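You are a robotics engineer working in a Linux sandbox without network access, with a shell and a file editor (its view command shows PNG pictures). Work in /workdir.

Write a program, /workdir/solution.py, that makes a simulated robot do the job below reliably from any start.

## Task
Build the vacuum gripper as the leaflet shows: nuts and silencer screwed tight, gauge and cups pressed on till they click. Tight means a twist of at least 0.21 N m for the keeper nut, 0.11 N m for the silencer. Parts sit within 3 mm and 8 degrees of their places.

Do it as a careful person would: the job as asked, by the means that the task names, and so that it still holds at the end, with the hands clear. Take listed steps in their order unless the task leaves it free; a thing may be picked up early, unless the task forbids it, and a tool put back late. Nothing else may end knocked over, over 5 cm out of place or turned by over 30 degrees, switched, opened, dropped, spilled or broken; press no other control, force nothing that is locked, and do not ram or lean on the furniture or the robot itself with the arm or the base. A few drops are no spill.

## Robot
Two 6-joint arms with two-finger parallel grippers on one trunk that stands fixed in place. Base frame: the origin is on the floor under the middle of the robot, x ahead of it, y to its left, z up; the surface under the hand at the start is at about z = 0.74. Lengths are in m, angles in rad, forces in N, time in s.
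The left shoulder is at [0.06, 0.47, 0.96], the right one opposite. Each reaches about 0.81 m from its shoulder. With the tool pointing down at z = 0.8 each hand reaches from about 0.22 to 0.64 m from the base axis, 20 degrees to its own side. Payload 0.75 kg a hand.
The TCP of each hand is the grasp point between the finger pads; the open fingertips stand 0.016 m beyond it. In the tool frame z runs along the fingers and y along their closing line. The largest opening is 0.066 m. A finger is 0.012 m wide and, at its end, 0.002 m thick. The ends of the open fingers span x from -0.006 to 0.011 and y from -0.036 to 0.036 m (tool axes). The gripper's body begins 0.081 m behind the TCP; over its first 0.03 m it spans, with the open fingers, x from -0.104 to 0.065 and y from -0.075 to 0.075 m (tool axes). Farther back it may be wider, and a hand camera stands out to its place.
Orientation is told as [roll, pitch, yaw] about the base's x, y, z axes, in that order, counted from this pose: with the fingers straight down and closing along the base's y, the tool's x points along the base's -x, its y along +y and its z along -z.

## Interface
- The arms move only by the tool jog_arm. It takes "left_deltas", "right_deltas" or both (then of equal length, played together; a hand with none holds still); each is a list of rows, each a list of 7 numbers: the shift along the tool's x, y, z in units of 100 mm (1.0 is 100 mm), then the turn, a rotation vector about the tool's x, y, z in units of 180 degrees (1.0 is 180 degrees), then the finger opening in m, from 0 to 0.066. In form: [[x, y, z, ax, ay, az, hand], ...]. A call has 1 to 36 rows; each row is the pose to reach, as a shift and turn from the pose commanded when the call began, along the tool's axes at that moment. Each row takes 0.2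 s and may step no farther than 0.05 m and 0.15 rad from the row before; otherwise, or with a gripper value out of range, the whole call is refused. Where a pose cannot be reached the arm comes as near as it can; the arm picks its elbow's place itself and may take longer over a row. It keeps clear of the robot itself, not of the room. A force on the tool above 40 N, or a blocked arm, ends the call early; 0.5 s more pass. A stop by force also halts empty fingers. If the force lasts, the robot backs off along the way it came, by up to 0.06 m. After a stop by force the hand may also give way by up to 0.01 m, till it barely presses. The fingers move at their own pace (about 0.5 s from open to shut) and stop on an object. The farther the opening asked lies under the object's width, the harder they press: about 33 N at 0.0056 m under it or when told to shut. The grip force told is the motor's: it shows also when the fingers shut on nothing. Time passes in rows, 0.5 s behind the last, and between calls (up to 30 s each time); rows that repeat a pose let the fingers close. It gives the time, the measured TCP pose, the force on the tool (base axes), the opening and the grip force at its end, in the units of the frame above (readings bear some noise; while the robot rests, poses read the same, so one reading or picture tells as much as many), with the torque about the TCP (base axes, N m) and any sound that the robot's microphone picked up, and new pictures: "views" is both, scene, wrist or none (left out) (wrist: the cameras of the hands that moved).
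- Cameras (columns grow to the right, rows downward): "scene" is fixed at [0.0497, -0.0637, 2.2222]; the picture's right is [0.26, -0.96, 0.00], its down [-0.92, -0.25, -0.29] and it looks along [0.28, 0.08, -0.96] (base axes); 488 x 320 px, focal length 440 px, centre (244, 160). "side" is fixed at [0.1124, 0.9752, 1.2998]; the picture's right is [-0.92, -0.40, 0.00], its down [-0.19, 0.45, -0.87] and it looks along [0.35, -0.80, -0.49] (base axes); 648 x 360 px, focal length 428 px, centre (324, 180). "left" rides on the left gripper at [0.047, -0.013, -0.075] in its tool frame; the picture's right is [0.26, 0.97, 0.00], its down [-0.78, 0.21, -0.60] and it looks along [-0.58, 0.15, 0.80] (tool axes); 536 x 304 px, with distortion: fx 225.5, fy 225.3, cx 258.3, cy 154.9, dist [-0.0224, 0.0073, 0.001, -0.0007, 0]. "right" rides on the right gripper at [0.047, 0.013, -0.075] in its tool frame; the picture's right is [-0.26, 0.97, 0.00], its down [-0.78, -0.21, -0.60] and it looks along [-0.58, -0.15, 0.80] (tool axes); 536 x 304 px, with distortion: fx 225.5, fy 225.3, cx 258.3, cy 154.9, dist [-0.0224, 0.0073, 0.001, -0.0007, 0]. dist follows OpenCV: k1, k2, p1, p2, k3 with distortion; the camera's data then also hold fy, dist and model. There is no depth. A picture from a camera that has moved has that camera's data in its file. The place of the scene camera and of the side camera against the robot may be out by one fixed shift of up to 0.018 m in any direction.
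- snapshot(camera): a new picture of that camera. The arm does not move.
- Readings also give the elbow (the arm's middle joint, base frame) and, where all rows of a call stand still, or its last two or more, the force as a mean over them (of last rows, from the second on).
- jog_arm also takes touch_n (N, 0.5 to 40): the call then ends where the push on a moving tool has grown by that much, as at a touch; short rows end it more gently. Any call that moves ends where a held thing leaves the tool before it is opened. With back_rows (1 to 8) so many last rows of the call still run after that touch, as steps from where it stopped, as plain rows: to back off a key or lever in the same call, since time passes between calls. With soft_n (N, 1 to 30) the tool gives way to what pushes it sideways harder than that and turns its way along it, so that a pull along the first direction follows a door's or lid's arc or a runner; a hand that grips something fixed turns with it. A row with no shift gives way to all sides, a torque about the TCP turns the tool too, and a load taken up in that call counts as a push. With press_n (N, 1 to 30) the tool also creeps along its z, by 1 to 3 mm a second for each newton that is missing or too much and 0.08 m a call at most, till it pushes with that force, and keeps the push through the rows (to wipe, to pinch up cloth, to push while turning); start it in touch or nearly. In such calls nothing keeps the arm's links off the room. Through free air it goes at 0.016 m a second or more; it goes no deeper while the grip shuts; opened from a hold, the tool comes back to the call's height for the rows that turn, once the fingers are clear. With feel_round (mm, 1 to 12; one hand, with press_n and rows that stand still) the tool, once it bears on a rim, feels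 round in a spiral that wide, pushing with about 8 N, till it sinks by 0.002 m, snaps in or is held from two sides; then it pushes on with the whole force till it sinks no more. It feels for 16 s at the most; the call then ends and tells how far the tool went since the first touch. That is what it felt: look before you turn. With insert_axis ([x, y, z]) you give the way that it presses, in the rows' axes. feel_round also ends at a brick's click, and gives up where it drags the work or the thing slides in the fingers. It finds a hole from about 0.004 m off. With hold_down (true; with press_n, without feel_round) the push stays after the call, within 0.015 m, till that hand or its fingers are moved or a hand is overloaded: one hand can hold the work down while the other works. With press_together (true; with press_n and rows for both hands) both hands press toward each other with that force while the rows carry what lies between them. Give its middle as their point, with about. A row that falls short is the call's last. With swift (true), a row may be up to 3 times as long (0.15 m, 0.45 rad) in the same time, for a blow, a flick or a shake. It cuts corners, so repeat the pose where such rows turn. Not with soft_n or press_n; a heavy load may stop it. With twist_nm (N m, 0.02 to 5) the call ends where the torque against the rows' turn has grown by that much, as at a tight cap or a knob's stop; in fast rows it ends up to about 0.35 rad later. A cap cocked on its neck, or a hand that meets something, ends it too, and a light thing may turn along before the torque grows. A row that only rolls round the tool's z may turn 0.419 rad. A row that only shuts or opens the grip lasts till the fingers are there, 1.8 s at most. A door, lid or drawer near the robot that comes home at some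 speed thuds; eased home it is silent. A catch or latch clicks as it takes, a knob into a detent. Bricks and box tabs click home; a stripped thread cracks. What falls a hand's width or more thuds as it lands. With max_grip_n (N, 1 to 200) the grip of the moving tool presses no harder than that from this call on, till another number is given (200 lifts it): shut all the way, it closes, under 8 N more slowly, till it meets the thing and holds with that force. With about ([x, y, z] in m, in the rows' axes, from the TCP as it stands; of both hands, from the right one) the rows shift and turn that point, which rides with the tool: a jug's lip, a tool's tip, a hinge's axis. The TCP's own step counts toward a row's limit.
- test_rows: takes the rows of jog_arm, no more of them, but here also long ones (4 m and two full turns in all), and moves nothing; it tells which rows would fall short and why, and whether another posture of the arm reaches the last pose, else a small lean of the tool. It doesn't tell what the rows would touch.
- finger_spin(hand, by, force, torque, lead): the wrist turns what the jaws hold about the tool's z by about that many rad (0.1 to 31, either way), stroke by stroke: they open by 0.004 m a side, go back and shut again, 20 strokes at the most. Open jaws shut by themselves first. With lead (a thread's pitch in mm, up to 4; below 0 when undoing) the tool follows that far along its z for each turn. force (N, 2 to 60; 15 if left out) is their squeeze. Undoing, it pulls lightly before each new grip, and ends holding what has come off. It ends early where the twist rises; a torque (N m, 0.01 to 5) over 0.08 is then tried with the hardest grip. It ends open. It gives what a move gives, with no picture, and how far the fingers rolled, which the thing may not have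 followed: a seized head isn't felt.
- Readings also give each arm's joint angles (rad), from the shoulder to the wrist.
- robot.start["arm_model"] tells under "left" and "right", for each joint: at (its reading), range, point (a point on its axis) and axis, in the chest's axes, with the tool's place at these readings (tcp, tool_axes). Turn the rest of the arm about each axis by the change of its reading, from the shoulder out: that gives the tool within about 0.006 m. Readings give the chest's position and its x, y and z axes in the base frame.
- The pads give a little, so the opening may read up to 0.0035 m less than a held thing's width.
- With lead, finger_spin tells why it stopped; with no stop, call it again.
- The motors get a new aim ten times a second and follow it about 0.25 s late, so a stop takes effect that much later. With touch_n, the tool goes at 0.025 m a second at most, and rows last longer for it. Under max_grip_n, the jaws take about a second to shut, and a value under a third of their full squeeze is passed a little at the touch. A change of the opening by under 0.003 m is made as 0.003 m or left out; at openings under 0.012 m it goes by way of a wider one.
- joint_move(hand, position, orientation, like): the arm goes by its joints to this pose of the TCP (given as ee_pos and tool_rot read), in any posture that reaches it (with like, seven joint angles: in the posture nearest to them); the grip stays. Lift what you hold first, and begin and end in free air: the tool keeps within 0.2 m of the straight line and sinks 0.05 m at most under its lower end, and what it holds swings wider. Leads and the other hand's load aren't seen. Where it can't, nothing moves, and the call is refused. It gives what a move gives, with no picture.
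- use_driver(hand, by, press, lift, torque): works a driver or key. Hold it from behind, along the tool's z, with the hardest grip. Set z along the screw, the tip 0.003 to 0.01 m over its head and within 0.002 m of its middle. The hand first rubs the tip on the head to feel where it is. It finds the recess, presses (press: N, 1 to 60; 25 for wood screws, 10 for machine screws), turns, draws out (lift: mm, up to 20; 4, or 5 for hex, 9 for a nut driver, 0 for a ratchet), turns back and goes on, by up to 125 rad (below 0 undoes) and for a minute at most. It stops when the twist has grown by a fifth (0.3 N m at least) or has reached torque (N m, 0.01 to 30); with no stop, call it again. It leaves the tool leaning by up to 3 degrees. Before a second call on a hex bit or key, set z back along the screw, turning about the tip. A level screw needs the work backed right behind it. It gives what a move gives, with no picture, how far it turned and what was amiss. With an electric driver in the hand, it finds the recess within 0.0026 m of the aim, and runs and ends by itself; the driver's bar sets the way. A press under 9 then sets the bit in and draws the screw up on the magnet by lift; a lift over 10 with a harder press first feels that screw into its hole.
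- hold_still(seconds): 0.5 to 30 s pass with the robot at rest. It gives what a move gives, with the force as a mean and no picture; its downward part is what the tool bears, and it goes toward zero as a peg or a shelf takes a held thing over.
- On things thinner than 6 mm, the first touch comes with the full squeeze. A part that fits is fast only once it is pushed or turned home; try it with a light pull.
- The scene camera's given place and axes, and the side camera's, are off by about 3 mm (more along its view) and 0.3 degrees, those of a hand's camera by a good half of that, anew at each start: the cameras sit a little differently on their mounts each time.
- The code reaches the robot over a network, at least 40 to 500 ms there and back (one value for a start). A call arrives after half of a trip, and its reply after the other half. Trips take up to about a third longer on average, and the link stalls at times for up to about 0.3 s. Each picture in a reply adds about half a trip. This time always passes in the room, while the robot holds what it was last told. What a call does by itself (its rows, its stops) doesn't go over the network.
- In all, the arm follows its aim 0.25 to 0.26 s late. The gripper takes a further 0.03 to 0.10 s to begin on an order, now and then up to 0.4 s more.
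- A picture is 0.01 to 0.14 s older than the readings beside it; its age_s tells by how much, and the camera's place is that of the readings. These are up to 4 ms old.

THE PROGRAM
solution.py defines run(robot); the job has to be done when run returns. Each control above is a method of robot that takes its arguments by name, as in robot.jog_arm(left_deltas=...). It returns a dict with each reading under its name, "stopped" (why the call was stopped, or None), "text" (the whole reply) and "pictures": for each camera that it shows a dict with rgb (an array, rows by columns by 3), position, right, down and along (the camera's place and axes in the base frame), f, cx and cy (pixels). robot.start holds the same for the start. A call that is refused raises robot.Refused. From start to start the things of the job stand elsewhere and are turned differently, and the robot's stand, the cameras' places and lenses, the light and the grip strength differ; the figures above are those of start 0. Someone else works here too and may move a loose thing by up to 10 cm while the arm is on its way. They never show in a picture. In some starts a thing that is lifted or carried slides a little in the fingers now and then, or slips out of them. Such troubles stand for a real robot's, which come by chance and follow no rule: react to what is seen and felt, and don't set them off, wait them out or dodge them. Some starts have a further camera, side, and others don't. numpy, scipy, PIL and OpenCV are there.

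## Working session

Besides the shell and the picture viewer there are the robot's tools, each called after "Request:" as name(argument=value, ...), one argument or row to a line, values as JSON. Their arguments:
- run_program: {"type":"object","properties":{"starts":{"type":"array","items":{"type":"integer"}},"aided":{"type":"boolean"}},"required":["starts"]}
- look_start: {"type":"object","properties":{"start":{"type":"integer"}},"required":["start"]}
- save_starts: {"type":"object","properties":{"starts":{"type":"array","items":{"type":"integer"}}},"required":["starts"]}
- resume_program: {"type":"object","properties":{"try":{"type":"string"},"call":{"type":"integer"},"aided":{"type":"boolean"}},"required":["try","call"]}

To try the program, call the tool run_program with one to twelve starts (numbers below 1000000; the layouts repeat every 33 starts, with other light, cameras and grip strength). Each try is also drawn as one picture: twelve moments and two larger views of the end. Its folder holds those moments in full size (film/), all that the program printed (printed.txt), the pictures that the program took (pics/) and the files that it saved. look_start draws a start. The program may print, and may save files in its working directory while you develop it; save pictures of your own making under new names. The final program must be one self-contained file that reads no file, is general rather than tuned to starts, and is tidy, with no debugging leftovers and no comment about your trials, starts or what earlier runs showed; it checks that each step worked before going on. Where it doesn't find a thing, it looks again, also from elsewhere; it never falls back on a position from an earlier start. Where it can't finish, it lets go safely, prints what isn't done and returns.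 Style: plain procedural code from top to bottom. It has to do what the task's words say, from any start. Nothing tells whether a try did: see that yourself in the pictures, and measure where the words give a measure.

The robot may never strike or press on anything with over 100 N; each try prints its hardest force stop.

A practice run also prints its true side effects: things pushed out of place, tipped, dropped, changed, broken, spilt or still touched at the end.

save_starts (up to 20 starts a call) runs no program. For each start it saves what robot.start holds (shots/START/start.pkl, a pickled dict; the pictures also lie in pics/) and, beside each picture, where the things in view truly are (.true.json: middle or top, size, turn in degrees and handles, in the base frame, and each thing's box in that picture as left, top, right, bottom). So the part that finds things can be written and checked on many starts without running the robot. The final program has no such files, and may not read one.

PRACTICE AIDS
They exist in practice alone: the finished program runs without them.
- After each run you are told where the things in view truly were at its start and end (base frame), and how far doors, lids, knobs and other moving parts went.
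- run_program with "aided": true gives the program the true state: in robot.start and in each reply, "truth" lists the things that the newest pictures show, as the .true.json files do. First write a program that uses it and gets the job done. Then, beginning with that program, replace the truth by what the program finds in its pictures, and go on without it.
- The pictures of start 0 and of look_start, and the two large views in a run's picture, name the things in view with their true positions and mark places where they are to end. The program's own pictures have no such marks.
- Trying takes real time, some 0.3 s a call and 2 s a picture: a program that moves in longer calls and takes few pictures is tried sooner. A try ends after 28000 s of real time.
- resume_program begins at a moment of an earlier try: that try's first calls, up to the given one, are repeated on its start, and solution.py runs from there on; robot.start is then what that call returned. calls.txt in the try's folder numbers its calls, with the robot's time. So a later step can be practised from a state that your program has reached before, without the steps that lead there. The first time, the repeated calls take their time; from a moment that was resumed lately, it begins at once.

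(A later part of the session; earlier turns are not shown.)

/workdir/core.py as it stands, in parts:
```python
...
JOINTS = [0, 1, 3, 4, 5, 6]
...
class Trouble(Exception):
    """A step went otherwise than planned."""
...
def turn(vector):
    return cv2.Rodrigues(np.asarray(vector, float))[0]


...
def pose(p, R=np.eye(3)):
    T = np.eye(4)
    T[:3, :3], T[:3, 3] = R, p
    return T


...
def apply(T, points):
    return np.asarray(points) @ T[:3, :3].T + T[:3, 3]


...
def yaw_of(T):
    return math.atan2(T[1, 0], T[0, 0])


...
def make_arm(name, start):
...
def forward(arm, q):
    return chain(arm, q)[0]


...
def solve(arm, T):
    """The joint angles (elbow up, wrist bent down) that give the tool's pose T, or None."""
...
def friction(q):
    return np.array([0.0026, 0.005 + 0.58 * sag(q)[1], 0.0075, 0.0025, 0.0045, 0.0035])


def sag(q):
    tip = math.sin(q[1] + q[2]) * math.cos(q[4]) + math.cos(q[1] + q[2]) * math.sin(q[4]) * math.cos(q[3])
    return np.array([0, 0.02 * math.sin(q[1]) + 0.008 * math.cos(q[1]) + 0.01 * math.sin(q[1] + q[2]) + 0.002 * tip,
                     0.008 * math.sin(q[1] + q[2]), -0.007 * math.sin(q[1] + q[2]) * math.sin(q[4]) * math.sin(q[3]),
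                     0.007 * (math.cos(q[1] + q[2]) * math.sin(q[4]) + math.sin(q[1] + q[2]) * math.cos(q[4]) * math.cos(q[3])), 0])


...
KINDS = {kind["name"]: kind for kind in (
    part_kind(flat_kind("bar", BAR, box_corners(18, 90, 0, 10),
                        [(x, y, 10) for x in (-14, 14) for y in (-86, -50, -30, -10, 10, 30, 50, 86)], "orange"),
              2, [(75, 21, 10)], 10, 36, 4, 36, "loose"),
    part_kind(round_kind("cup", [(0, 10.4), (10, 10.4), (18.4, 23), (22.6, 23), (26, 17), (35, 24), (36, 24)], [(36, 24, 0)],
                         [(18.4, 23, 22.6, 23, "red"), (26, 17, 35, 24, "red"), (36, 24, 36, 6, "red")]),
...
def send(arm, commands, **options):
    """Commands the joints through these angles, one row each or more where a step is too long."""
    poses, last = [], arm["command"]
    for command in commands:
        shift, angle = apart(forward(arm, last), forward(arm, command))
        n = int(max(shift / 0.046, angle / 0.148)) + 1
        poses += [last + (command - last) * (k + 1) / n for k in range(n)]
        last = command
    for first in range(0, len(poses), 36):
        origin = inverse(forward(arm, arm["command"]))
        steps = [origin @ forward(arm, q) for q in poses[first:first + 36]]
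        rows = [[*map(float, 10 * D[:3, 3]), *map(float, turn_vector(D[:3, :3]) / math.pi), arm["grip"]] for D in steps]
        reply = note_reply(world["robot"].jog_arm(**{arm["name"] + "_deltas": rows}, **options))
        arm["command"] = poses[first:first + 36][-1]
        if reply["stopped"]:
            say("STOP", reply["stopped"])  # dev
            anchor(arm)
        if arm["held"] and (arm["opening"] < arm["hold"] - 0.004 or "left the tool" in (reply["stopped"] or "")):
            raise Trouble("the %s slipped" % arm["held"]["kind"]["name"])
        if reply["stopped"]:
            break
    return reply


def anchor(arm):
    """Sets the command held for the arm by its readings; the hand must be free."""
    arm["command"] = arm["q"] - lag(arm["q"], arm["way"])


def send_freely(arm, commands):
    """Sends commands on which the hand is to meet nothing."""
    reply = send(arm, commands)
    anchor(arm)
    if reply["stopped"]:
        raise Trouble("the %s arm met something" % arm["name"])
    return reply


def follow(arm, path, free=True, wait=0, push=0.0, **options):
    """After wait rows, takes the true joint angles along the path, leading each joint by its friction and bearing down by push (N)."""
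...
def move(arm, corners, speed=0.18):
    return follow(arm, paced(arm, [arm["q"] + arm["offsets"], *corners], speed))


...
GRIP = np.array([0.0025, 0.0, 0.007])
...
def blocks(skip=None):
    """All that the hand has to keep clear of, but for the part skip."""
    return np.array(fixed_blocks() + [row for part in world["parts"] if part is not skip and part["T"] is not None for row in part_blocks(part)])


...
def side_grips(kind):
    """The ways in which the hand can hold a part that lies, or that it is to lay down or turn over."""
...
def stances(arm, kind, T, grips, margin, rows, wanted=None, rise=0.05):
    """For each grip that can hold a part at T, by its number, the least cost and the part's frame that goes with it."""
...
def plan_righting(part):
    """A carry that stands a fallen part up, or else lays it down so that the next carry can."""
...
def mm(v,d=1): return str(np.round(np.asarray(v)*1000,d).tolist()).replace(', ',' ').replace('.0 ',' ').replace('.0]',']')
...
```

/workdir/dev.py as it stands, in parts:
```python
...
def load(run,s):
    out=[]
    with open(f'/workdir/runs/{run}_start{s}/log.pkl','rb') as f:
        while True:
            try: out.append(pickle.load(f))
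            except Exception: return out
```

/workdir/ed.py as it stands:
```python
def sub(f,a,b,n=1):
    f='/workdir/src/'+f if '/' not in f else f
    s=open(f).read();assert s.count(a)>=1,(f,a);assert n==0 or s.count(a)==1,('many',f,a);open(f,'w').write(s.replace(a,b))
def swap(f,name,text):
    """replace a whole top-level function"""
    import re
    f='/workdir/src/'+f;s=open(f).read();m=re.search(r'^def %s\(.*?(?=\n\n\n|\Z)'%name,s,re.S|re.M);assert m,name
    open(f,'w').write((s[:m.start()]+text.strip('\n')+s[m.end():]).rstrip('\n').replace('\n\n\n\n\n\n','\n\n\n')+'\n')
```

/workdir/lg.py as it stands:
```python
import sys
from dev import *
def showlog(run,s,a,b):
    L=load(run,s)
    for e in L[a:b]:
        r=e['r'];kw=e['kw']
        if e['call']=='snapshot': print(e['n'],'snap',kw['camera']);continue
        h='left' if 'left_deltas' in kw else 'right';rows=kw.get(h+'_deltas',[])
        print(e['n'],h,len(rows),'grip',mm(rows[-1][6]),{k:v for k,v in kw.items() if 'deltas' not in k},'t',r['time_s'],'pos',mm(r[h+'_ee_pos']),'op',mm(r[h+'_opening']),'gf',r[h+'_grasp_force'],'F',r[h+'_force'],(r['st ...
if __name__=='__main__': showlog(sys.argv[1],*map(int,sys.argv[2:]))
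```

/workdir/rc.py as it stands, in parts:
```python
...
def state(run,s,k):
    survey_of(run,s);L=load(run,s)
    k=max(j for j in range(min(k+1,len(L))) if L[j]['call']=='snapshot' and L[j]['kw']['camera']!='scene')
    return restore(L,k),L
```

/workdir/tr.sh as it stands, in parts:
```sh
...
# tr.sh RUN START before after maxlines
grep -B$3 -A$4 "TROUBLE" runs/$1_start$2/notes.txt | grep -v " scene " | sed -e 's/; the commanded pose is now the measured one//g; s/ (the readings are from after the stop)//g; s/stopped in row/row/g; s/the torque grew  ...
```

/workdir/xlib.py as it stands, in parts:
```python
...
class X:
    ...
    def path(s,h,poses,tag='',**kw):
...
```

View /workdir/runs/026_start169/film.png

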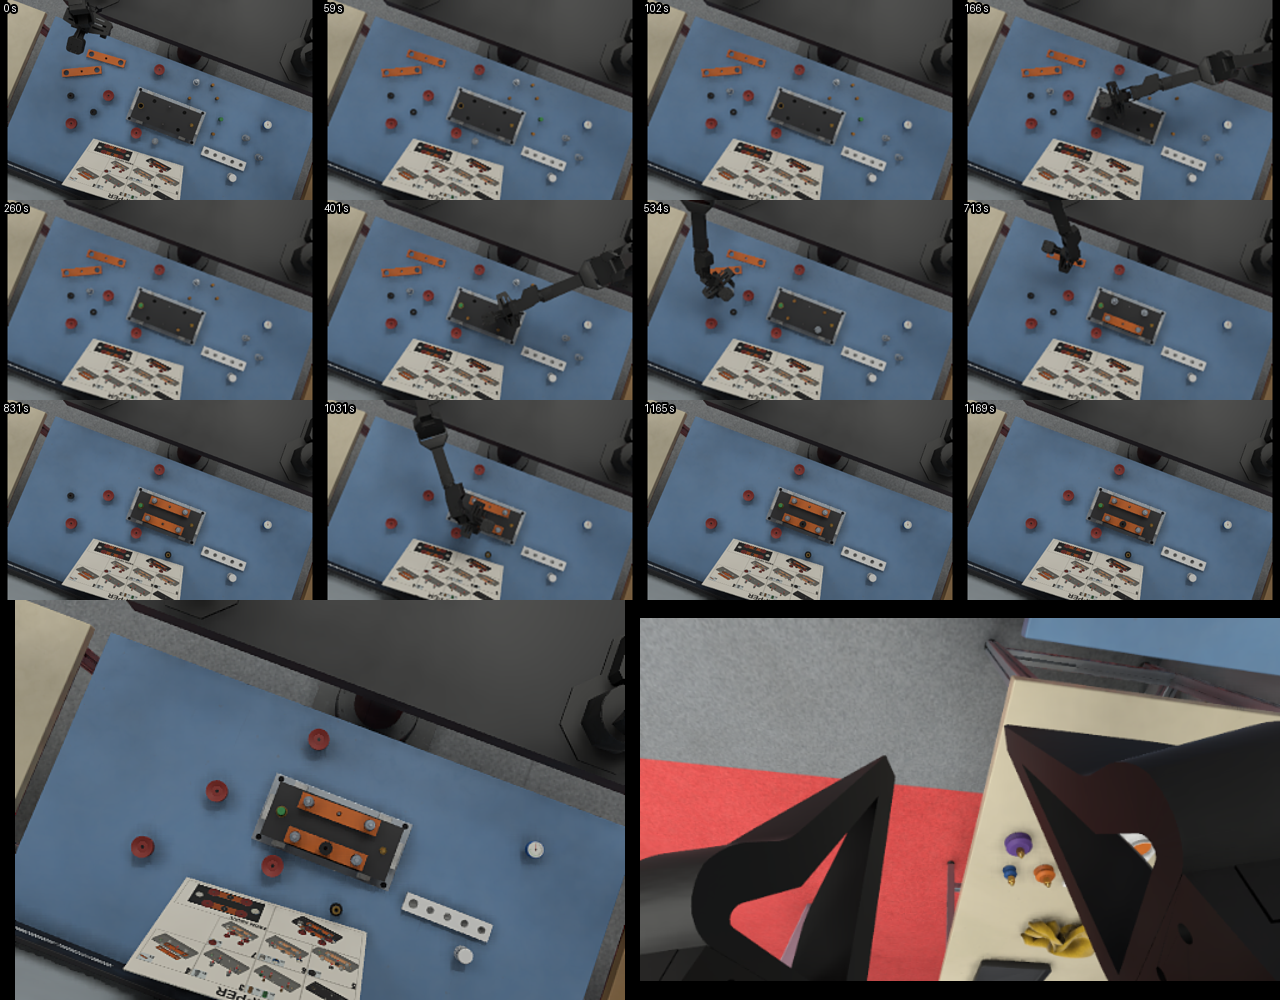

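```bash
cd /workdir && python lg.py 026 169 541 548 | cut -c1-200; cat > /tmp/nut1.py <<'EOF'
import sys,glob,re; sys.path.insert(0,'/workdir')
from dev import *
for d in sorted(glob.glob('/workdir/runs/02[356]_start*')):
    run,s=re.search(r'(\d+)_start(\d+)',d).groups()
    try: L=load(run,int(s))
    except Exception: continue
    notes=open(d+'/notes.txt').read().split('\n')
    for i,e in enumerate(L):
        if e['call']=='jog_arm' and 'twist_nm' in e['kw']:
            h='left' if 'left_deltas' in e['kw'] else 'right'
            if e['arms'][h]['held']:
                rows=e['kw'][h+'_deltas'];ang=np.linalg.norm(rows[-1][3:6])*math.pi
                pr=[l for l in notes if re.search(r'#%d press'%i,l)]
                se=[l for l in notes if 'SEATED' in l and int(re.search(r'#(\d+)',l)[1])>i][:1]
                print(run,s,e['arms'][h]['held'],h,'ang %.1f'%ang,(e['r']['stopped'] or '')[11:50],'|',pr[-1].split('press')[1][:32] if pr else '','| dz %.1f'%(1000*(e['r'][h+'_ee_pos'][2]-L[i-1]['r'][h+'_ee_pos'][2])),'Fz',e['r'][h+'_force'][2],'|',se[0].split('SEATED')[1][:32] if se else '')
    del L
EOF
python /tmp/nut1.py | cut -c1-170
```

```text
541 right 1 grip 0.0 {} t 796.2 pos [525.1 0.2 834.4] op 28.6 gf 29.1 F [5.4, 2.4, 9.9]  
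542 right 1 grip 0.0 {} t 797.1 pos [524.7 -0.5 834.8] op 28.6 gf 29.4 F [13.9, 10.0, 2.6]  
543 right 15 grip 0.0 {'twist_nm': 0.3} t 800.8 pos [521.9 0.2 830.7] op 28.6 gf 28.9 F [-8.4, -12.9, 4.9]  
544 right 1 grip 37.6 {} t 801.9 pos [519.3 -0.1 823.4] op 37.7 gf 0.0 F [-10.0, -13.6, 0.7]  
545 right 3 grip 37.6 {} t 803.3 pos [520.1 1.8 860.4] op 37.7 gf 0.0 F [-8.7, -11.0, -0.5]  
546 snap right
547 right 8 grip 66.0 {} t 807.3 pos [465.3 -36.1 848.8] op 65.6 gf 0.2 F [3.0, 3.0, 0.7]  
023 125 nut left ang 2.1  |  4.0 h 5.5 d [0.3 0.2 -0][4 -5 1 | dz -1.6 Fz 4.7 |  nut [0.1 -0.4 5.6] TRUE [717 -2
023 125 nut right ang 1.8  |  4.0 h 5.8 d [-0.2 0.2 0][-7 0 2 | dz 6.5 Fz 5.1 |  nut [0.3 -0.7 2.5] TRUE [445 50
023 126 nut left ang 1.0  |  4.0 h 9.0 d [-0.3 0.7 0][-1 3 1 | dz 0.0 Fz -2.0 |  nut [-0.3 0.1 6.1] TRUE [525 10
023 126 nut right ang 0.7  |  4.0 h 7.4 d [0.3 0.1 -0][2 -3 1 | dz 9.5 Fz 3.0 |  nut [0.4 0.4 6.1] TRUE [525 100
023 126 silencer left ang 1.4  |  4.0 h 6.5 d [0.4 -0.4 -0][-9 -1 | dz 0.5 Fz 2.7 |  silencer [-0.3 -0.3 4.1] 
023 128 nut left ang 2.4  |  3.0 h 7.8 d [-0.2 1 -0][2 1 2]  | dz 3.5 Fz 0.1 |  nut [-0.3 -0.1 5.6] TRUE [546 -
023 128 nut right ang 0.7  |  4.0 h 6.9 d [0.1 0.1 -0][4 2 -3 | dz 0.7 Fz 5.5 |  nut [0.1 -0.5 6.3] TRUE [445 10
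023 128 silencer left ang 1.4  |  4.0 h 6.0 d [-0 0.1 0][4 1 -4]  | dz 7.1 Fz 5.6 |  silencer [-0.5 -0.1 4.3] 
023 129 nut left ang 2.3  |  4.0 h 6.8 d [0.1 0.1 -0][0 6 3] | dz -1.0 Fz 3.9 |  nut [0 0.1 5.7] TRUE [498 -283]
023 129 nut right ang 1.0  |  4.0 h 6.1 d [0.6 -0.1 0][-9 2 4 | dz 8.7 Fz 3.5 |  nut [0 0 6.2] TRUE [445 100] fo
023 129 silencer left ang 1.1  |  4.0 h 7.4 d [-0.4 -0.7 0][-1 6  | dz -1.0 Fz 5.1 |  silencer [0.6 0.1 4.5] 
023 130 nut right ang 1.4  |  4.0 h 7.0 d [-0.1 -0.6 0][-6 0  | dz 8.8 Fz 9.8 |  nut [0 -0.5 6.2] TRUE [476 51] 
023 130 nut right ang 1.9  |  4.0 h 8.5 d [-0.6 0.1 -0][5 5 1 | dz 5.8 Fz 6.4 |  nut [0.3 -0.4 5.9] TRUE [475 50
023 130 silencer right ang 2.7  |  4.0 h 6.7 d [0.3 -0.3 -0][-5 11 | dz 7.5 Fz 3.0 |  silencer [-0.2 -0.1 4] 
023 130 silencer right ang 0.3  |  | dz -0.7 Fz 1.9 |  silencer [-0.2 -0.1 4] 
025 132 nut left ang 2.5  |  4.0 h 6.7 d [0.4 -0.5 -0][-1 -0 | dz -5.9 Fz 0.4 |  nut [0.3 -0.2 6.1] TRUE [525 10
025 132 nut right ang 1.0  |  4.0 h 6.7 d [0.2 -0.5 0][-1 -3  | dz -6.9 Fz -0.2 |  nut [-0.1 -0.1 6.3] TRUE [445 9
025 132 silencer left ang 1.1  |  4.0 h 7.1 d [-0.2 0.3 0][3 7 6] | dz -5.6 Fz 3.0 |  silencer [-0 -0.1 4.8] 
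025 142 nut left ang 3.1  |  4.0 h 6.5 d [0.5 1.2 -0][9 1 5] | dz -0.7 Fz 4.3 |  nut [-0.5 0.8 5.8] TRUE [525 15
025 142 nut left ang 2.7  |  4.0 h 6.2 d [0.2 0.6 0][1 2 2]  | dz -1.8 Fz 2.3 |  nut [-0.4 0.2 5.8] TRUE [525 15
025 142 nut left ang 0.3  |  | dz -0.1 Fz 2.7 |  nut [-0.4 0.2 5.8] TRUE [525 15
025 142 silencer left ang 1.8  |  4.0 h 5.5 d [0.2 -0.2 0][-1 -1  | dz -0.3 Fz 2.3 |  silencer [-0.2 0.6 4.6] 
025 143 nut right ang 1.4  |  4.0 h 7.0 d [-0.7 0.9 -0][8 -5  | dz -1.5 Fz 2.8 |  nut [0.2 0.2 6] TRUE [475 49] f
025 143 nut right ang 1.7  |  4.0 h 6.4 d [0.3 -0.4 -0][-1 -0 | dz -0.9 Fz 2.9 |  nut [0.4 0.3 6] TRUE [475 50] f
025 143 silencer left ang 1.4  |  4.0 h 6.1 d [-1.5 0 0][9 9 7] F | dz -1.3 Fz 6.2 |  silencer [-0.1 0.2 4.6] 
025 150 nut left ang 0.7  |  4.0 h 4.6 d [0.1 0.1 0][5 3 5]  | dz -1.2 Fz 5.7 |  nut [0.2 0 6.3] TRUE [361 -195]
025 150 nut right ang 1.8  |  4.0 h 6.7 d [-0.1 0.3 0][-1 2 1 | dz 2.4 Fz 4.0 |  nut [0.1 0.1 5.9] TRUE [495 0] 
025 150 silencer right ang 2.5  |  4.0 h 5.7 d [-0.4 0.4 -0][-3 9  | dz 0.9 Fz 5.3 |  silencer [-0.3 -0.1 4.4] 
025 151 nut right ang 1.0  |  4.0 h 7.1 d [-0.4 -0.1 -0][1 3  | dz 1.9 Fz 3.0 |  nut [0 -0 6] TRUE [529 -139] fo
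025 151 nut right ang 1.9  |  4.0 h 6.7 d [-0.1 0.4 -0][8 2 4 | dz 1.6 Fz 4.1 |  nut [-0.7 0.6 6.8] TRUE [395 50
025 151 silencer left ang 0.9  |  4.0 h 5.6 d [0.2 -0.3 -0][2 -6  | dz -4.2 Fz 2.7 |  silencer [-0.2 0.2 4.7] 
025 156 nut right ang 0.7  |  4.0 h 7.0 d [-0.1 -0.3 0][-1 -2 | dz 0.6 Fz 2.7 |  nut [-0.1 0.2 6.1] TRUE [489 -2
025 156 nut right ang 1.7  |  4.0 h 6.0 d [-0.2 -0 -0][-0 4 6 | dz 1.2 Fz 2.7 |  nut [-0.3 0.3 6.3] TRUE [445 49
025 156 silencer right ang 0.9  |  4.0 h 6.9 d [0.8 0.2 0][2 -4 -1 | dz 2.7 Fz -0.9 |  silencer [-0.6 -1 5.4] 
025 158 nut left ang 2.1  |  4.0 h 5.9 d [0.4 0.6 -0][3 -4 - | dz -1.2 Fz 5.8 |  nut [-0.4 -0.6 5.2] TRUE [717 -
025 158 nut right ang 1.4  |  4.0 h 7.0 d [-0.5 0.6 0][-3 -0  | dz 4.1 Fz 3.4 |  nut [-0.1 -0.1 6.1] TRUE [445 5
025 158 silencer right ang 2.8  |  4.0 h 5.1 d [-0.5 -0.5 -0][-3 4 | dz 4.2 Fz 2.8 |  silencer [-0.2 -0.2 4.2] 
025 160 nut right ang 0.7  |  4.0 h 7.8 d [0.1 0.1 0][-1 0 1] | dz -2.4 Fz -5.9 |  nut [0.3 0.2 5.9] TRUE [525 50]
025 160 nut right ang 0.7  |  4.0 h 6.0 d [-0.3 -0.6 0][3 -1  | dz -1.8 Fz 6.6 |  nut [-0.3 -0.3 6.9] TRUE [525 5
025 160 silencer left ang 0.9  |  4.0 h 5.8 d [-0.8 0.3 0][-1 5 - | dz 3.9 Fz 5.9 |  silencer [-0.4 0.9 5.3] 
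025 164 nut right ang 1.3  |  4.0 h 7.8 d [0.4 -0.2 0][-2 -1  | dz 8.0 Fz 0.6 |  nut [-0.3 0.2 6.4] TRUE [525 0]
025 164 nut right ang 2.1  |  4.0 h 6.7 d [-0 0.3 0][1 -2 1]  | dz 4.0 Fz 0.8 |  nut [0 -0.1 6] TRUE [445 0] foo
025 164 silencer right ang 2.7  |  4.0 h 5.5 d [-1.6 -0.7 0][-7 13 | dz -0.3 Fz -3.8 |  silencer [-1.2 -0.2 4.4] 
025 164 silencer right ang 0.3  |  | dz -0.3 Fz -1.0 |  silencer [-1.2 -0.2 4.4] 
026 166 nut left ang 2.7  |  4.0 h 7.5 d [0.3 -0.6 -0][-3 -5 | dz -1.6 Fz 0.3 |  nut [-0 0.2 6.4] TRUE [606 -22]
026 166 nut left ang 0.3  |  | dz 0.0 Fz 0.3 |  nut [-0 0.2 6.4] TRUE [606 -22]
026 167 nut right ang 1.1  |  4.0 h 7.1 d [0.5 -0.3 0][0 2 -2 | dz 1.7 Fz 4.0 |  nut [-0 0.1 6.4] TRUE [525 1] f
026 167 nut right ang 2.1  |  4.0 h 7.1 d [-0.3 -0.2 -0][-5 5 | dz 1.0 Fz 3.1 |  nut [-0.2 0.3 6.6] TRUE [445 0]
026 167 silencer right ang 2.7  |  4.0 h 5.1 d [0.3 0.1 0][-3 0 -0 | dz -0.5 Fz -2.6 |  silencer [0.1 -0.1 4] 
026 167 silencer right ang 0.3  |  | dz -0.2 Fz -1.4 |  silencer [0.1 -0.1 4] 
026 168 nut right ang 1.1  |  4.0 h 6.6 d [-0.2 0.3 -0][6 -0  | dz -7.2 Fz 3.1 |  nut [0.8 -0.1 5.9] TRUE [460 -3
026 168 nut right ang 1.7  |  4.0 h 7.4 d [1.3 -0.5 0][3 -3 - | dz -3.5 Fz 4.4 |  nut [-0 0.1 6.7] TRUE [444 -1] 
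026 168 silencer right ang 2.7  |  4.0 h 6.7 d [-0.2 0.3 0][-3 11  | dz -0.3 Fz 0.3 |  silencer [0.4 0.2 4.9] 
026 168 silencer right ang 0.3  |  | dz 0.0 Fz 0.2 |  silencer [0.4 0.2 4.9] 
026 169 nut right ang 1.4  |  4.0 h 7.2 d [0.2 0 0][-2 1 4] F | dz -4.1 Fz 4.9 |  nut False 
026 169 nut right ang 0.3  |  4.0 h 8.8 d [0.2 0.8 0][-1 3 -1 | dz 0.0 Fz -1.9 |  nut [0 -0 6.1] 
026 170 nut right ang 1.1  |  4.0 h 8.1 d [-0.2 -0.1 -0][3 -1 | dz -2.1 Fz 3.7 |  nut [0.2 -0 6.5] TRUE [290 -314
026 170 nut right ang 1.8  |  4.0 h 6.9 d [-0.7 0.4 -0][-1 1  | dz -1.2 Fz 0.3 |  nut [0 0.1 6.4] TRUE [444 0] fo
026 170 silencer right ang 2.7  |  4.0 h 6.4 d [-0.2 -1 0][-3 3 -3 | dz -0.7 Fz 8.2 |  silencer [0.8 0.1 4.1] 
026 170 silencer right ang 0.3  |  | dz -0.2 Fz 9.8 |  silencer [0.8 0.1 4.1] 
026 171 nut right ang 1.4  |  4.0 h 7.6 d [-0 -0 0][-4 0 5] F | dz -0.1 Fz 3.0 |  nut [0.2 0.3 6.1] TRUE [445 -23
026 171 nut right ang 2.1  |  4.0 h 6.4 d [-0.2 0.6 0][10 -4  | dz -0.4 Fz 3.9 |  nut [0.4 -0 6.3] TRUE [445 -1] 
026 171 silencer right ang 2.7  |  4.0 h 6.0 d [-0.7 0.8 0][-1 1 2 | dz -0.8 Fz 2.1 |  silencer [-0.1 0.3 3.9] 
026 171 silencer right ang 0.3  |  | dz 0.0 Fz -2.9 |  silencer [-0.1 0.3 3.9] 
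026 172 nut left ang 0.7  |  4.0 h 6.4 d [0.7 0.7 -0][0 -8 - | dz 3.1 Fz 0.5 |  nut [0.2 0.1 6.4] TRUE [575 50]
026 172 nut right ang 1.0  |  4.0 h 7.3 d [0.7 -0.1 -0][1 -1  | dz -0.4 Fz 1.6 |  nut [-0.2 -0.8 6.9] TRUE [575 5
026 172 silencer right ang 2.1  |  4.0 h 5.2 d [0 -0.4 -0][3 1 -5] | dz -1.2 Fz 0.1 |  silencer [0.9 -0.3 4] 
026 173 nut left ang 2.3  |  4.0 h 4.9 d [0.5 0.2 0][3 1 0]  | dz 0.1 Fz 5.3 |  nut [-0.1 -0.3 4.8] TRUE [606 -
026 173 nut right ang 0.7  |  4.0 h 7.3 d [-0.1 0.3 -0][0 0 7 | dz 3.9 Fz 6.5 |  nut [0 0.3 6] TRUE [445 100] fo
026 174 nut left ang 2.7  |  4.0 h 6.1 d [-0.4 0.6 0][2 4 2] | dz -0.7 Fz -1.6 |  nut [-0.2 -0.1 5.4] TRUE [648 -
026 174 nut left ang 0.3  |  | dz 0.0 Fz -3.6 |  nut [-0.2 -0.1 5.4] TRUE [648 -
026 177 nut right ang 2.5  |  4.0 h 6.5 d [-0.9 0.7 0][3 8 -0 | dz 7.8 Fz 3.1 |  nut [0.3 0.2 5.2] TRUE [512 -98
026 177 nut right ang 2.8  |  4.0 h 5.4 d [-0.2 -0.6 0][-14 9 | dz 1.6 Fz 3.1 |  nut [0.4 -0 5.5] TRUE [345 0] f
026 177 nut right ang 0.3  |  | dz 0.4 Fz 5.0 |  nut [0.4 -0 5.5] TRUE [345 0] f
026 177 silencer left ang 0.7  |  4.0 h 3.8 d [-0.8 -0.3 0][5 -0  | dz -0.6 Fz 1.9 |  silencer [-0.1 -0.6 4.3] 
026 182 nut left ang 2.5  |  4.0 h 5.6 d [0.1 0.3 -0][10 8 2 | dz 1.8 Fz 3.1 |  nut [0.1 -0.7 5.4] TRUE [586 -3
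026 182 nut right ang 1.0  |  4.0 h 6.9 d [0.3 -0.1 -0][6 -0  | dz 4.3 Fz 3.3 |  nut [0.3 -0.4 6.2] TRUE [445 10
026 182 silencer left ang 1.1  |  4.0 h 4.9 d [-0.1 0.2 0][-2 1 4 | dz 1.3 Fz 2.4 |  silencer [0.3 -0.2 4.6] 
026 185 nut left ang 1.6  |  4.0 h 5.8 d [0.6 0.7 -0][5 -5 1 | dz 12.0 Fz 4.0 |  nut [0.1 -0.1 5.9] TRUE [578 -5
026 185 nut right ang 2.1  |  4.0 h 5.7 d [-0.3 -0 -0][0 4 -6 | dz -4.8 Fz 4.6 |  nut [0.4 -0.1 5.8] TRUE [445 1]
026 185 silencer right ang 2.7  |  4.0 h 6.4 d [0.7 -0.2 0][0 -4 - | dz -8.6 Fz 5.2 |  silencer [-0.1 -0.3 4.1] 
```

```bash
cd /workdir && cat > lg.py <<'EOF'
import sys
from dev import *
def showlog(run,s,a,b):
    L=load(run,s);A={h:make_arm(h,L[0]['r']) for h in('left','right')}
    for e in L[a:b]:
        r=e['r'];kw=e['kw']
        if e['call']=='snapshot': print(e['n'],'snap',kw['camera']);continue
        h='left' if 'left_deltas' in kw else 'right';rows=kw.get(h+'_deltas',[]);st=e['arms'][h];q=np.array(r[h+'_joint angles'])[JOINTS]
        T=forward(A[h],q+st['offsets']);tr=[t for t in r.get('truth') or [] if len(sys.argv)>5 and sys.argv[5] in t['name']]
        print(e['n'],h[0],len(rows),'g',mm(rows[-1][6],0),'tw'*('twist_nm' in kw),'pos',mm(apply(T,GRIP)),'yaw %.2f'%yaw_of(T),'op',mm(r[h+'_opening']),'gf %.0f'%r[h+'_grasp_force'],'F',np.round(r[h+'_force']).astype(int),'way',np.round(st['way'],1).tolist() if 0 else '',(r['stopped'] or '')[11:60],r.get('heard',''),*[(mm(t['centre'],0),t['tilt']) for t in tr])
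if __name__=='__main__': showlog(sys.argv[1],*map(int,sys.argv[2:5]))
EOF
python lg.py 026 169 536 547; python lg.py 026 167 665 682
```

```text
536 r 1 g 0.0  pos [517.8 1.7 824.4] yaw -1.64 op 28.6 gf 29 F [-6 -5  5] way   
537 r 1 g 0.0  pos [518.6 2.4 824.9] yaw -1.64 op 28.6 gf 29 F [-13 -12   5] way   
538 r 1 g 0.0  pos [518.6 0.8 824.3] yaw -1.64 op 28.6 gf 29 F [14 11  1] way   
539 r 1 g 0.0  pos [518.1 0.6 824.4] yaw -1.64 op 28.6 gf 29 F [-12 -11   7] way   
540 r 1 g 0.0  pos [518.3 1.3 823.8] yaw -1.64 op 28.6 gf 29 F [-12 -11   7] way   
541 r 1 g 0.0  pos [519.2 2 823.6] yaw -1.64 op 28.6 gf 29 F [ 5  2 10] way   
542 r 1 g 0.0  pos [518.5 1.6 824] yaw -1.64 op 28.6 gf 29 F [14 10  3] way   
543 r 15 g 0.0 tw pos [519.2 0.9 823.9] yaw -3.03 op 28.6 gf 29 F [ -8 -13   5] way   
544 r 1 g 38.0  pos [517 0 816.9] yaw -3.04 op 37.7 gf 0 F [-10 -14   1] way   
545 r 3 g 38.0  pos [517.5 1.8 853.5] yaw -3.04 op 37.7 gf 0 F [ -9 -11   0] way   
546 snap right
665 r 21 g 45.0  pos [441.3 3.4 820.1] yaw -1.03 op 44.6 gf 0 F [-14 -12   1] way   
666 r 21 g 0.0 tw pos [442 2.8 818.6] yaw 2.81 op 28.3 gf 29 F [-12 -18   3] way   
667 r 21 g 45.0  pos [442.8 3.5 818.4] yaw -1.03 op 45.2 gf 0 F [-13 -12   0] way   
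668 snap right
669 r 21 g 0.0 tw pos [442.2 2 817.6] yaw -2.02 op 28.6 gf 29 F [-5 -4 -4] way  row 10 (right hand): the torque grew by the amoun 
670 r 1 g 45.0  pos [442.4 2.3 817.9] yaw -2.01 op 44.6 gf 0 F [-1 -2 -1] way   
671 r 2 g 45.0  pos [442.2 1.4 817.5] yaw -2.01 op 44.6 gf 0 F [-6 -6 -1] way   
672 r 10 g 45.0  pos [442.5 4.7 824.7] yaw -1.02 op 44.6 gf 0 F [-13 -10   0] way   
673 snap right
674 r 3 g 45.0  pos [441 2.2 815.6] yaw -1.02 op 44.6 gf 0 F [5 4 1] way   
675 r 14 g 0.0 tw pos [441.8 2.4 815.1] yaw -1.48 op 28.3 gf 28 F [-4 -2 -2] way  row 14 (right hand): the torque grew by the amoun 
676 r 1 g 45.0  pos [441.8 2.2 815] yaw -1.48 op 45.4 gf 0 F [-3 -3  0] way   
677 r 2 g 45.0  pos [443.5 3.6 820.8] yaw -1.48 op 45.4 gf 0 F [-8 -8 -1] way   
678 r 6 g 45.0  pos [443.2 -1.3 802.7] yaw -1.09 op 47.3 gf 12 F [-12 -12   1] way   
679 snap right
680 r 3 g 45.0  pos [437.9 -4.4 823.2] yaw -1.05 op 46.1 gf 0 F [-12 -13   0] way  row 3 (right hand): the held thing left the tool; 
681 r 3 g 45.0  pos [437 -4.9 849.5] yaw -1.06 op 46.1 gf 0 F [-8 -7 -2] way   
```

```bash
cd /workdir && cat > /tmp/w.py <<'EOF'
import sys; sys.path.insert(0,'/workdir')
from dev import *
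run,s,a,b=sys.argv[1],*map(int,sys.argv[2:5])
L=load(run,s);A={h:make_arm(h,L[0]['r']) for h in('left','right')}
np.set_printoptions(linewidth=200,suppress=True,precision=1)
for e in L[a:b]:
    if e['call']!='jog_arm': continue
    r=e['r'];kw=e['kw'];h='left' if 'left_deltas' in kw else 'right';rows=kw[h+'_deltas'];st=e['arms'][h];q=np.array(r[h+'_joint angles'])[JOINTS]
    c0=st['command'];D=pose(np.array(rows[-1][:3])/10,turn(np.array(rows[-1][3:6])*math.pi));c1=solve(A[h],forward(A[h],c0)@D)
    w=-(q-c1-sag(q))/(0.9*friction(q))
    print(e['n'],len(rows),'q',np.round(q*1000),'dc',np.round((c1-c0)*1000),'way',np.round(st['way'],1),'implied',w,'STOP'*bool(r['stopped']))
EOF
python /tmp/w.py 026 167 665 682
```

```text
665 21 q [  756.  1033.   723.   419.  1309. -1456.] dc [ -280.    -6.     2.   888.    -4. -2907.] way [-1.  1. -1.  1.  1. -1.] implied [-1.6  1.4 -3.1  0.7  3.5 -1.4] 
666 21 q [1028. 1052.  689. -457. 1335. 1445.] dc [ 277.   22.  -30. -889.   23. 2909.] way [ 1.  1. -1. -1.  1.  1.] implied [ 1.2  1.1 -0.4 -2.1  0.2  1.6] 
667 21 q [  754.  1059.   677.   417.  1340. -1452.] dc [ -279.   -12.    16.   888.   -14. -2911.] way [-1.  1. -1.  1.  1. -1.] implied [-0.8  0.2  3.8  1.6 -4.4 -2.8] 
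669 21 q [ 853.  775. 1237.  152.  712. -382.] dc [ 279.  -25.   63. -886.  -43. 2913.] way [ 1.  1. -1. -1.  1.  1.] implied [  76.1   13.9  -74.7 -274.2  146.   584.1] STOP
670 1 q [ 853.  775. 1236.  152.  712. -384.] dc [ 0. -0.  0.  0. -0.  0.] way [ 1.  1. -1. -1.  1.  1.] implied [ 1.   1.  -0.9 -1.   1.   1.6] 
671 2 q [ 853.  775. 1236.  148.  716. -382.] dc [ 2. -0. -1. -2.  1.  3.] way [ 1.  1. -1. -1.  1.  1.] implied [ 1.9  1.  -1.2  0.1  0.3  1.4] 
672 10 q [  754.  1031.   714.   426.  1314. -1466.] dc [ -103.   268.  -529.   277.   605. -1081.] way [-1.  1. -1.  1.  1. -1.] implied [-0.6  1.6 -2.  -2.4  2.1  1.9] 
674 3 q [  752.  1031.   745.   431.  1292. -1484.] dc [ -1.  -6.  36.   4. -27. -14.] way [-1.   0.7  1.   1.  -1.  -1. ] implied [-0.5  0.7 -0.2  0.4 -0.3  0.3] 
675 14 q [  789.   855.  1091.   375.   922. -1068.] dc [  42. -210.  358.  -54. -376.  449.] way [ 1. -1.  1. -1. -1.  1.] implied [ 1.1 -1.   2.7  2.2 -2.1  9.5] STOP
676 1 q [  789.   855.  1091.   374.   923. -1066.] dc [ 0. -0.  0.  0. -0. -0.] way [ 1. -1.  1. -1. -1.  1.] implied [ 1.  -1.   1.  -0.6 -1.2  0.4] 
677 2 q [  789.   855.  1070.   367.   942. -1054.] dc [  2.   4. -25.  -7.  19.  13.] way [ 1.  -0.8 -1.  -1.   1.   1. ] implied [ 2.1 -0.8  0.4 -0.9 -0.9  1.2] 
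678 6 q [  749.  1065.   717.   417.  1304. -1415.] dc [ -38.  228. -367.   57.  379. -408.] way [-1.  1. -1.  1.  1. -1.] implied [  1.7   0.1  -3.    1.6   4.7 -14.1] 
680 3 q [  750.  1068.   641.   410.  1419. -1421.] dc [  -2.  -24. -101.  -10.  115.   50.] way [-1.  -0.2 -1.  -1.   1.   1. ] implied [-2.1 -0.3 -4.7 -0.6  0.9 16.8] STOP
681 3 q [  750.  1068.   553.   407.  1515. -1379.] dc [  -0.  -12. -101.   -4.  103.   45.] way [-1.  -0.7 -1.  -1.   1.   1. ] implied [-1.  -0.7 -2.9 -1.6  2.8  1.9] 
```

```bash
cd /workdir && grep "PLAN nut" runs/026_start166/notes.txt | cut -c1-130; echo; awk '/PLAN gauge/{f=1} f' runs/026_start173/notes.txt | grep -v " scene [^g]\|approach\|  part" | sed -e 's/; the commanded pose is now the measured one//g' | cut -c1-140 | head -50; grep -B3 "left the tool" runs/025_start142/notes.txt | cut -c1-150
```

```text
 687/1265 #514 PLAN nut [40 0] right False 1.86 lean 0 from [414 -198 740] to [320 0 740]
 715/1300 #530 PLAN nut [40 0] left True 0.48 lean 0 from [321 -0 739] to [525 152 800]
 931/2039 #607 PLAN nut [-40 0] right False 6.93 lean 52 from [608 -18 740] to [300 -60 740]

1290/3157 #682 PLAN gauge [0 118] left True 0.44 lean 0 from [303 573 740] to [491 221 789]
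1303/3176 #689 closed 36.3
1304/3180 #691   held m0.85 n111 s1 | m0.86 n111 s0 |  [-0.2 0.1 0.5][0 -1 -0]
1308/3184 #692 STOP stopped in row 6 (left hand): the held thing left the tool
1308/3184 #692 TROUBLE the gauge slipped
1309/3186 #693 DROPPED [359.7 544.6 851.8]
1314/3192 #696 scene gauge 0.77 [750 363 740] 1.0
1314/3192 #696 PLAN gauge [0 118] left True 2.39 lean 45 from [750 363 740] to [491 221 789]
1333/3219 #705 closed 28.5
1333/3219 #705 GONE gauge [756 359 759]
1333/3219 #705 TROUBLE the fingers did not close on the gauge
1350/3239 #711 PLAN gauge [0 118] left True 2.46 lean 45 from [763 367 740] to [491 221 789]
1365/3261 #720 closed 28.8
1365/3261 #720 GONE gauge [758 365 759]
1365/3261 #720 TROUBLE the fingers did not close on the gauge
1382/3283 #726 PLAN gauge [0 118] left True 2.14 lean 45 from [762 370 740] to [491 221 789]
1398/3306 #735 closed 28.8
1398/3306 #735 GONE gauge [759 367 760]
1398/3306 #735 TROUBLE the fingers did not close on the gauge
1414/3328 #741 PLAN gauge [0 118] left True 2.0 lean 45 from [762 373 740] to [491 221 789]
1432/3356 #752 closed 28.8
1432/3356 #752 GONE gauge [758 370 758]
1432/3356 #752 TROUBLE the fingers did not close on the gauge
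1448/3378 #758 PLAN gauge [0 118] left True 1.93 lean 45 from [762 376 740] to [491 221 789]
1473/3416 #774 closed 28.5
1473/3416 #774 GONE gauge [760 373 760]
1473/3416 #774 TROUBLE the fingers did not close on the gauge
1489/3437 #780 PLAN gauge [0 118] left True 1.93 lean 45 from [765 379 740] to [491 221 789]
1504/3461 #789 closed 29.4
1504/3461 #789 GONE gauge [762 375 759]
1504/3461 #789 TROUBLE the fingers did not close on the gauge
1520/3482 #795 PLAN gauge [0 118] left True 1.91 lean 45 from [765 381 740] to [491 221 789]
1538/3509 #806 closed 28.8
1538/3509 #806 GONE gauge [763 378 760]
1538/3509 #806 TROUBLE the fingers did not close on the gauge
1554/3530 #812 PLAN gauge [0 118] left True 1.91 lean 45 from [765 382 740] to [491 221 789]
1577/3565 #828 closed 28.2
1577/3565 #828 GONE gauge [763 379 760]
1577/3565 #828 TROUBLE the fingers did not close on the gauge
1594/3586 #834 PLAN gauge [0 118] left True 1.83 lean 45 from [763 385 740] to [491 221 789]
1617/3621 #850 closed 29.4
1617/3621 #850 GONE gauge [762 383 760]
1617/3621 #850 TROUBLE the fingers did not close on the gauge
1633/3640 #856 PLAN gauge [0 118] left True 1.83 lean 45 from [766 389 740] to [491 221 789]
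1648/3660 #865 closed 28.5
1648/3660 #865 GONE gauge [762 388 758]
1648/3660 #865 TROUBLE the fingers did not close on the gauge
1664/3683 #871 PLAN gauge [0 118] left True 1.8 lean 45 from [764 391 740] to [491 221 789]
1679/3705 #880 closed 28.8
1679/3705 #880 GONE gauge [762 391 759]
1063/2053 #621 turned 3.02 of 3.80 total 29.6 F [-6.0, 5.0, 0.0] M [-0.13, -0.32, -0.35] op 28.1 stopped in row 26 (left hand): the torque grew by the
1072/2085 #625   part nut m0.60 n92 s0 c0.57 up1.00
1072/2085 #625   at [1.1 1 -0.3] seated 3.0 TRUE [525 150] foot 800.0 tilt 0 yaw -72.0
1077/2135 #627 STOP stopped in row 5 (left hand): the held thing left the tool; the commanded pose is now the measured one
1077/2135 #627 turned 0.03 of 0.50 total 29.6 F [-6.0, 4.0, 0.0] M [0.14, -0.01, 0.03] op 28.7 stopped in row 5 (left hand): the held thing left the t
```

```bash
cd /workdir && cat blk.py | head -30; cat > /tmp/r1.py <<'EOF'
import sys; sys.path.insert(0,'/workdir')
from rc import *
for s,k in ((166,657),(169,694)):
    v,L=state('026',s,k)
    e=L[-1];world['parts']=[dict(kind=KINDS[n],T=None if T is None else T.copy(),seen=sn,built=b,fast=f) for n,T,sn,b,f in e['parts']]
    for p in world['parts']:
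        if p['kind']['name']=='nut' and not p['built']:
            print(s,p['seen'],None if p['T'] is None else (mm(p['T'][:3,3]),np.round(p['T'][:3,2],2)))
            if p['T'] is None: continue
            for lw in (0,0.006):
                world['leeway']=lw;g=side_grips(p['kind'])
                for arm in world['arms']:
                    gets=stances(arm,p['kind'],p['T'],g,0.016,blocks(p));print(lw,arm['name'],{n:round(c[0],1) for n,c in gets.items()})
                c=plan_righting(p);print(c and (c['cost'],mm(c['to'][:3,3])))
EOF
python /tmp/r1.py; tail -22 runs/026_start169/notes.txt | grep -v "scene [^n]" | cut -c1-120
```

```text
import sys;sys.path.insert(0,'/workdir')
from rc import *
def blockers(arm,kind,part,grips,margin):
    rows=blocks(part);skin=hand_skin(kind['width']+margin);out=[]
    for n,(c,g) in enumerate(grips):
        best=None
        for fr in alike(arm,kind,part['T']):
            tool=fr@inverse(g)
            if tool[2,2]>-0.5: continue
            st=max(strain(arm,tool),strain(arm,shifted(tool,0.05*UP)))
            if st<math.inf:
                cl=clearance(tool,skin,rows)
                if best is None or cl>best[0]:
                    G=gaps(apply(tool,skin),rows);i,j=np.unravel_index(G[:,1:].argmin(),G[:,1:].shape);best=cl,st,round(math.degrees(math.acos(min(1,-tool[2,2])))),mm(skin[i],0),mm(rows[j+1][[0,1,7]],0)
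        if best: print('  ',arm['name'],n,'cl %.1f st %.1f'%(best[0]*1000,best[1]),*best[2:])
if __name__=='__main__':
 for s,k in((149,251),(152,286)):
    state('025',s,k);kind=KINDS['filter'];part=loose_parts(kind)[-1]
    part=[p for p in loose_parts(kind) if floor_under(middle_of(p))==TABLE][0];print(s,mm(part['T'][:3,3]),part['T'][:3,2].round(2),part['seen'])
    print([(p['kind']['name'],mm(p['T'][:2,3],0)) for p in world['parts'] if p['T'] is not None and np.linalg.norm((p['T']-part['T'])[:2,3])<0.17],[mm(np.array(r)[[0,1,2,3,4,5,7]],0) for r in world['furniture'][1:2]+world['furniture'][-1:]])
    for arm in world['arms']: blockers(arm,kind,part,side_grips(kind) if s==149 else grips_of(kind)+top_grips(kind),0.016)
166 True ('[565 -31.1 755.6]', array([-0.17,  0.99,  0.  ]))
0 left {}
0 right {}
None
0.006 left {}
0.006 right {}
None
169 True ('[638.2 71.8 759.1]', array([ 0.,  0., -1.]))
0 left {}
0 right {}
None
0.006 left {23: np.float64(5.0), 25: np.float64(7.1)}
0.006 right {}
None
1164/2894 #691 TROUBLE no nut is found that can be taken
1164/2897 #692 TROUBLE no nut is found that can be taken
1164/2900 #693 TROUBLE no nut is found that can be taken
1164/2905 #694 TROUBLE no nut is found that can be taken
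```

```bash
cd /workdir && cat > /tmp/w2.py <<'EOF'
import sys,glob,re; sys.path.insert(0,'/workdir')
from dev import *
np.set_printoptions(linewidth=200,suppress=True,precision=1)
res={}
rows_out=[]
for d in sorted(glob.glob('/workdir/runs/02[56]_start*')):
    run,s=re.search(r'(\d+)_start(\d+)',d).groups();L=load(run,int(s));A={h:make_arm(h,L[0]['r']) for h in('left','right')}
    J=[e for e in L if e['call']=='jog_arm']
    for i,e in enumerate(J):
        if not e['r']['stopped']: continue
        h='left' if 'left_deltas' in e['kw'] else 'right';q0=np.array(e['r'][h+'_joint angles'])[JOINTS];why=e['r']['stopped'].split('): ')[1][:12]
        nxt=[]
        for f in J[i+1:i+4]:
            if h+'_deltas' not in f['kw'] or f['r']['stopped'] or 'twist_nm' in f['kw']: break
            nxt.append(f)
        if len(nxt)<2: continue
        for name,c in (('believed',nxt[0]['arms'][h]['command']),('zero',q0-sag(q0)),('measured',q0)):
            q=q0.copy()
            for f in nxt:
                T0=forward(A[h],c)
                for r in f['kw'][h+'_deltas']:
                    c1=solve(A[h],T0@pose(np.array(r[:3])/10,turn(np.array(r[3:6])*math.pi)))
                    if c1 is None: continue
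                    c=c1;pl=0.9*friction(c);q=np.clip(q,c+sag(c)-pl,c+sag(c)+pl)
            qa=np.array(f['r'][h+'_joint angles'])[JOINTS]
            res.setdefault((why,name),[]).append(forward(A[h],qa)[:3,3]-forward(A[h],q)[:3,3])
    del L,J
for k,v in sorted(res.items()):
    v=np.array(v)*1000;print(k,len(v),'mean',v.mean(0),'sd',v.std(0),'max z',abs(v[:,2]).max().round(1))
EOF
python /tmp/w2.py
```

```text
('the force on', 'believed') 24 mean [ 2.2 -0.5  4.7] sd [2.2 1.5 3.1] max z 9.1
('the force on', 'measured') 24 mean [ 5.  -2.8  7.9] sd [2.3 1.2 3.1] max z 18.1
('the force on', 'zero') 24 mean [-1.3  1.3 -2.8] sd [1.  0.8 2.2] max z 9.2
('the held thi', 'believed') 10 mean [ 1.1  0.8 -1.1] sd [2. 1. 3.] max z 6.9
('the held thi', 'measured') 10 mean [-0.5 -0.   1.4] sd [2.4 2.3 9.5] max z 17.8
('the held thi', 'zero') 10 mean [ 0.6  0.3 -1. ] sd [1.3 0.9 2.6] max z 6.1
('the torque g', 'believed') 140 mean [-0.4 -0.8 -0.7] sd [1.8 1.7 8.6] max z 16.0
('the torque g', 'measured') 140 mean [ 4.1 -0.  17.2] sd [1.4 4.3 5.5] max z 38.3
('the torque g', 'zero') 140 mean [-0.4 -0.5 -2.3] sd [1.1 1.3 3.5] max z 14.9
```

```bash
cd /workdir && grep "#69[6-9] \|#70[0-4] " runs/026_start173/notes.txt | cut -c1-120; python -c "
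from core import *
for k in KINDS.values():
    if k['round']: print(k['name'],sorted(set(round(r[2,2],2) for r in k['rests'])))
import cv2
a=[cv2.imread('runs/026_start173/%04d_part.jpg'%n)[100:500,300:800] for n in (698,704)]
cv2.imwrite('v/a.jpg',np.hstack(a))"
```

```text
1314/3191 #696 scene cup 0.97 [608 -114 740] 1.0
1314/3191 #696 scene cup 0.96 [689 -206 740] 1.0
1314/3191 #696 scene cup 0.96 [542 -237 740] 1.0
1314/3191 #696 scene cup 0.96 [332 -375 740] 1.0
1314/3192 #696 scene gauge 0.77 [750 363 740] 1.0
1314/3192 #696 scene silencer 0.69 [357 765 757] 0.0
1314/3192 #696 PLAN gauge [0 118] left True 2.39 lean 45 from [750 363 740] to [491 221 789]
1322/3201 #698   part gauge m0.59 n78 s2 c0.61 up1.00
1322/3201 #698 approach gauge miss [3.1 -3 -51.4] turn 12.0 off [6.4 -3.9 0.7]
1325/3208 #700   part gauge m0.55 n118 s8 c0.25 up1.00
1325/3208 #700 approach gauge miss [-0.4 -1.8 -14.8] turn 4.0 off [6.7 -3.6 4.8]
1328/3213 #702   part gauge m0.63 n138 s3 c0.12 up1.00
1328/3213 #702 approach gauge miss [-0.4 -0.9 2.2] turn 4.0 off [6.4 -3.2 7.1]
1330/3216 #704   part gauge m0.57 n122 s2 c0.15 up1.00
1330/3216 #704 approach gauge miss [-0 -0.9 -0.2] turn 21.0 off [6.1 -3.9 5.6]
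cup [np.float64(-1.0), np.float64(0.06), np.float64(0.57), np.float64(1.0)]
cartridge [np.float64(0.0), np.float64(1.0)]
nut [np.float64(-1.0), np.float64(0.0), np.float64(1.0)]
gauge [np.float64(-1.0), np.float64(0.0), np.float64(0.53), np.float64(1.0)]
silencer [np.float64(-1.0), np.float64(-0.02), np.float64(0.0), np.float64(1.0)]
filter [np.float64(0.0), np.float64(1.0)]
stem [np.float64(-0.5), np.float64(-0.11), np.float64(1.0)]
```

View /workdir/v/a.jpg

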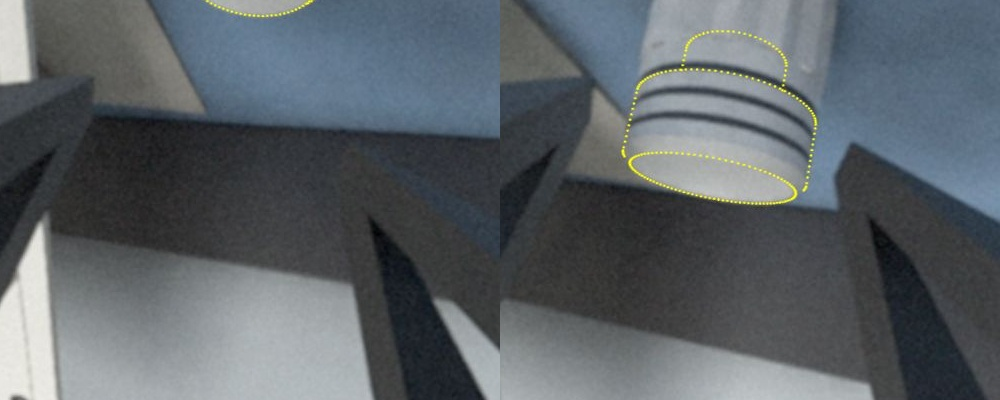

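```bash
cd /workdir && cat ed.py; for s in 167 168 170 171 172 177 182 185; do awk '/PLAN silencer/{f=1} f&&/closed/{print $4; exit}' runs/026_start$s/notes.txt; done | tr '\n' ' '; cat > /tmp/e1.py <<'EOF'
import sys; sys.path.insert(0,'/workdir')
from ed import *
sub('d_motion','''            say("STOP", reply["stopped"])  # dev
            anchor(arm)
''','''            say("STOP", reply["stopped"])  # dev
            arm["way"] = np.zeros(6)
            anchor(arm)
''')
swap('d_motion','send_freely','''def send_freely(arm, commands):
    """Sends commands on which the hand is to meet nothing; an open finger that comes off a part stops it, but does no harm."""
    reply = send(arm, commands)
    if "left the tool" in (reply["stopped"] or ""):
        reply = move(arm, [commands[-1] + lag(commands[-1], arm["way"]) + arm["offsets"]], 0.06)
    anchor(arm)
    if reply["stopped"]:
        raise Trouble("the %s arm met something" % arm["name"])
    return reply
''')
EOF
echo
```

```text
def sub(f,a,b,n=1):
    f='/workdir/src/'+f if '/' not in f else f
    s=open(f).read();assert s.count(a)>=1,(f,a);assert n==0 or s.count(a)==1,('many',f,a);open(f,'w').write(s.replace(a,b))
def swap(f,name,text):
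    """replace a whole top-level function"""
    import re
    f='/workdir/src/'+f;s=open(f).read();m=re.search(r'^def %s\(.*?(?=\n\n\n|\Z)'%name,s,re.S|re.M);assert m,name
    open(f,'w').write((s[:m.start()]+text.strip('\n')+s[m.end():]).rstrip('\n').replace('\n\n\n\n\n\n','\n\n\n')+'\n')
32.8 32.8 31.3 32.0 32.6 31.7 31.8 31.9 
```

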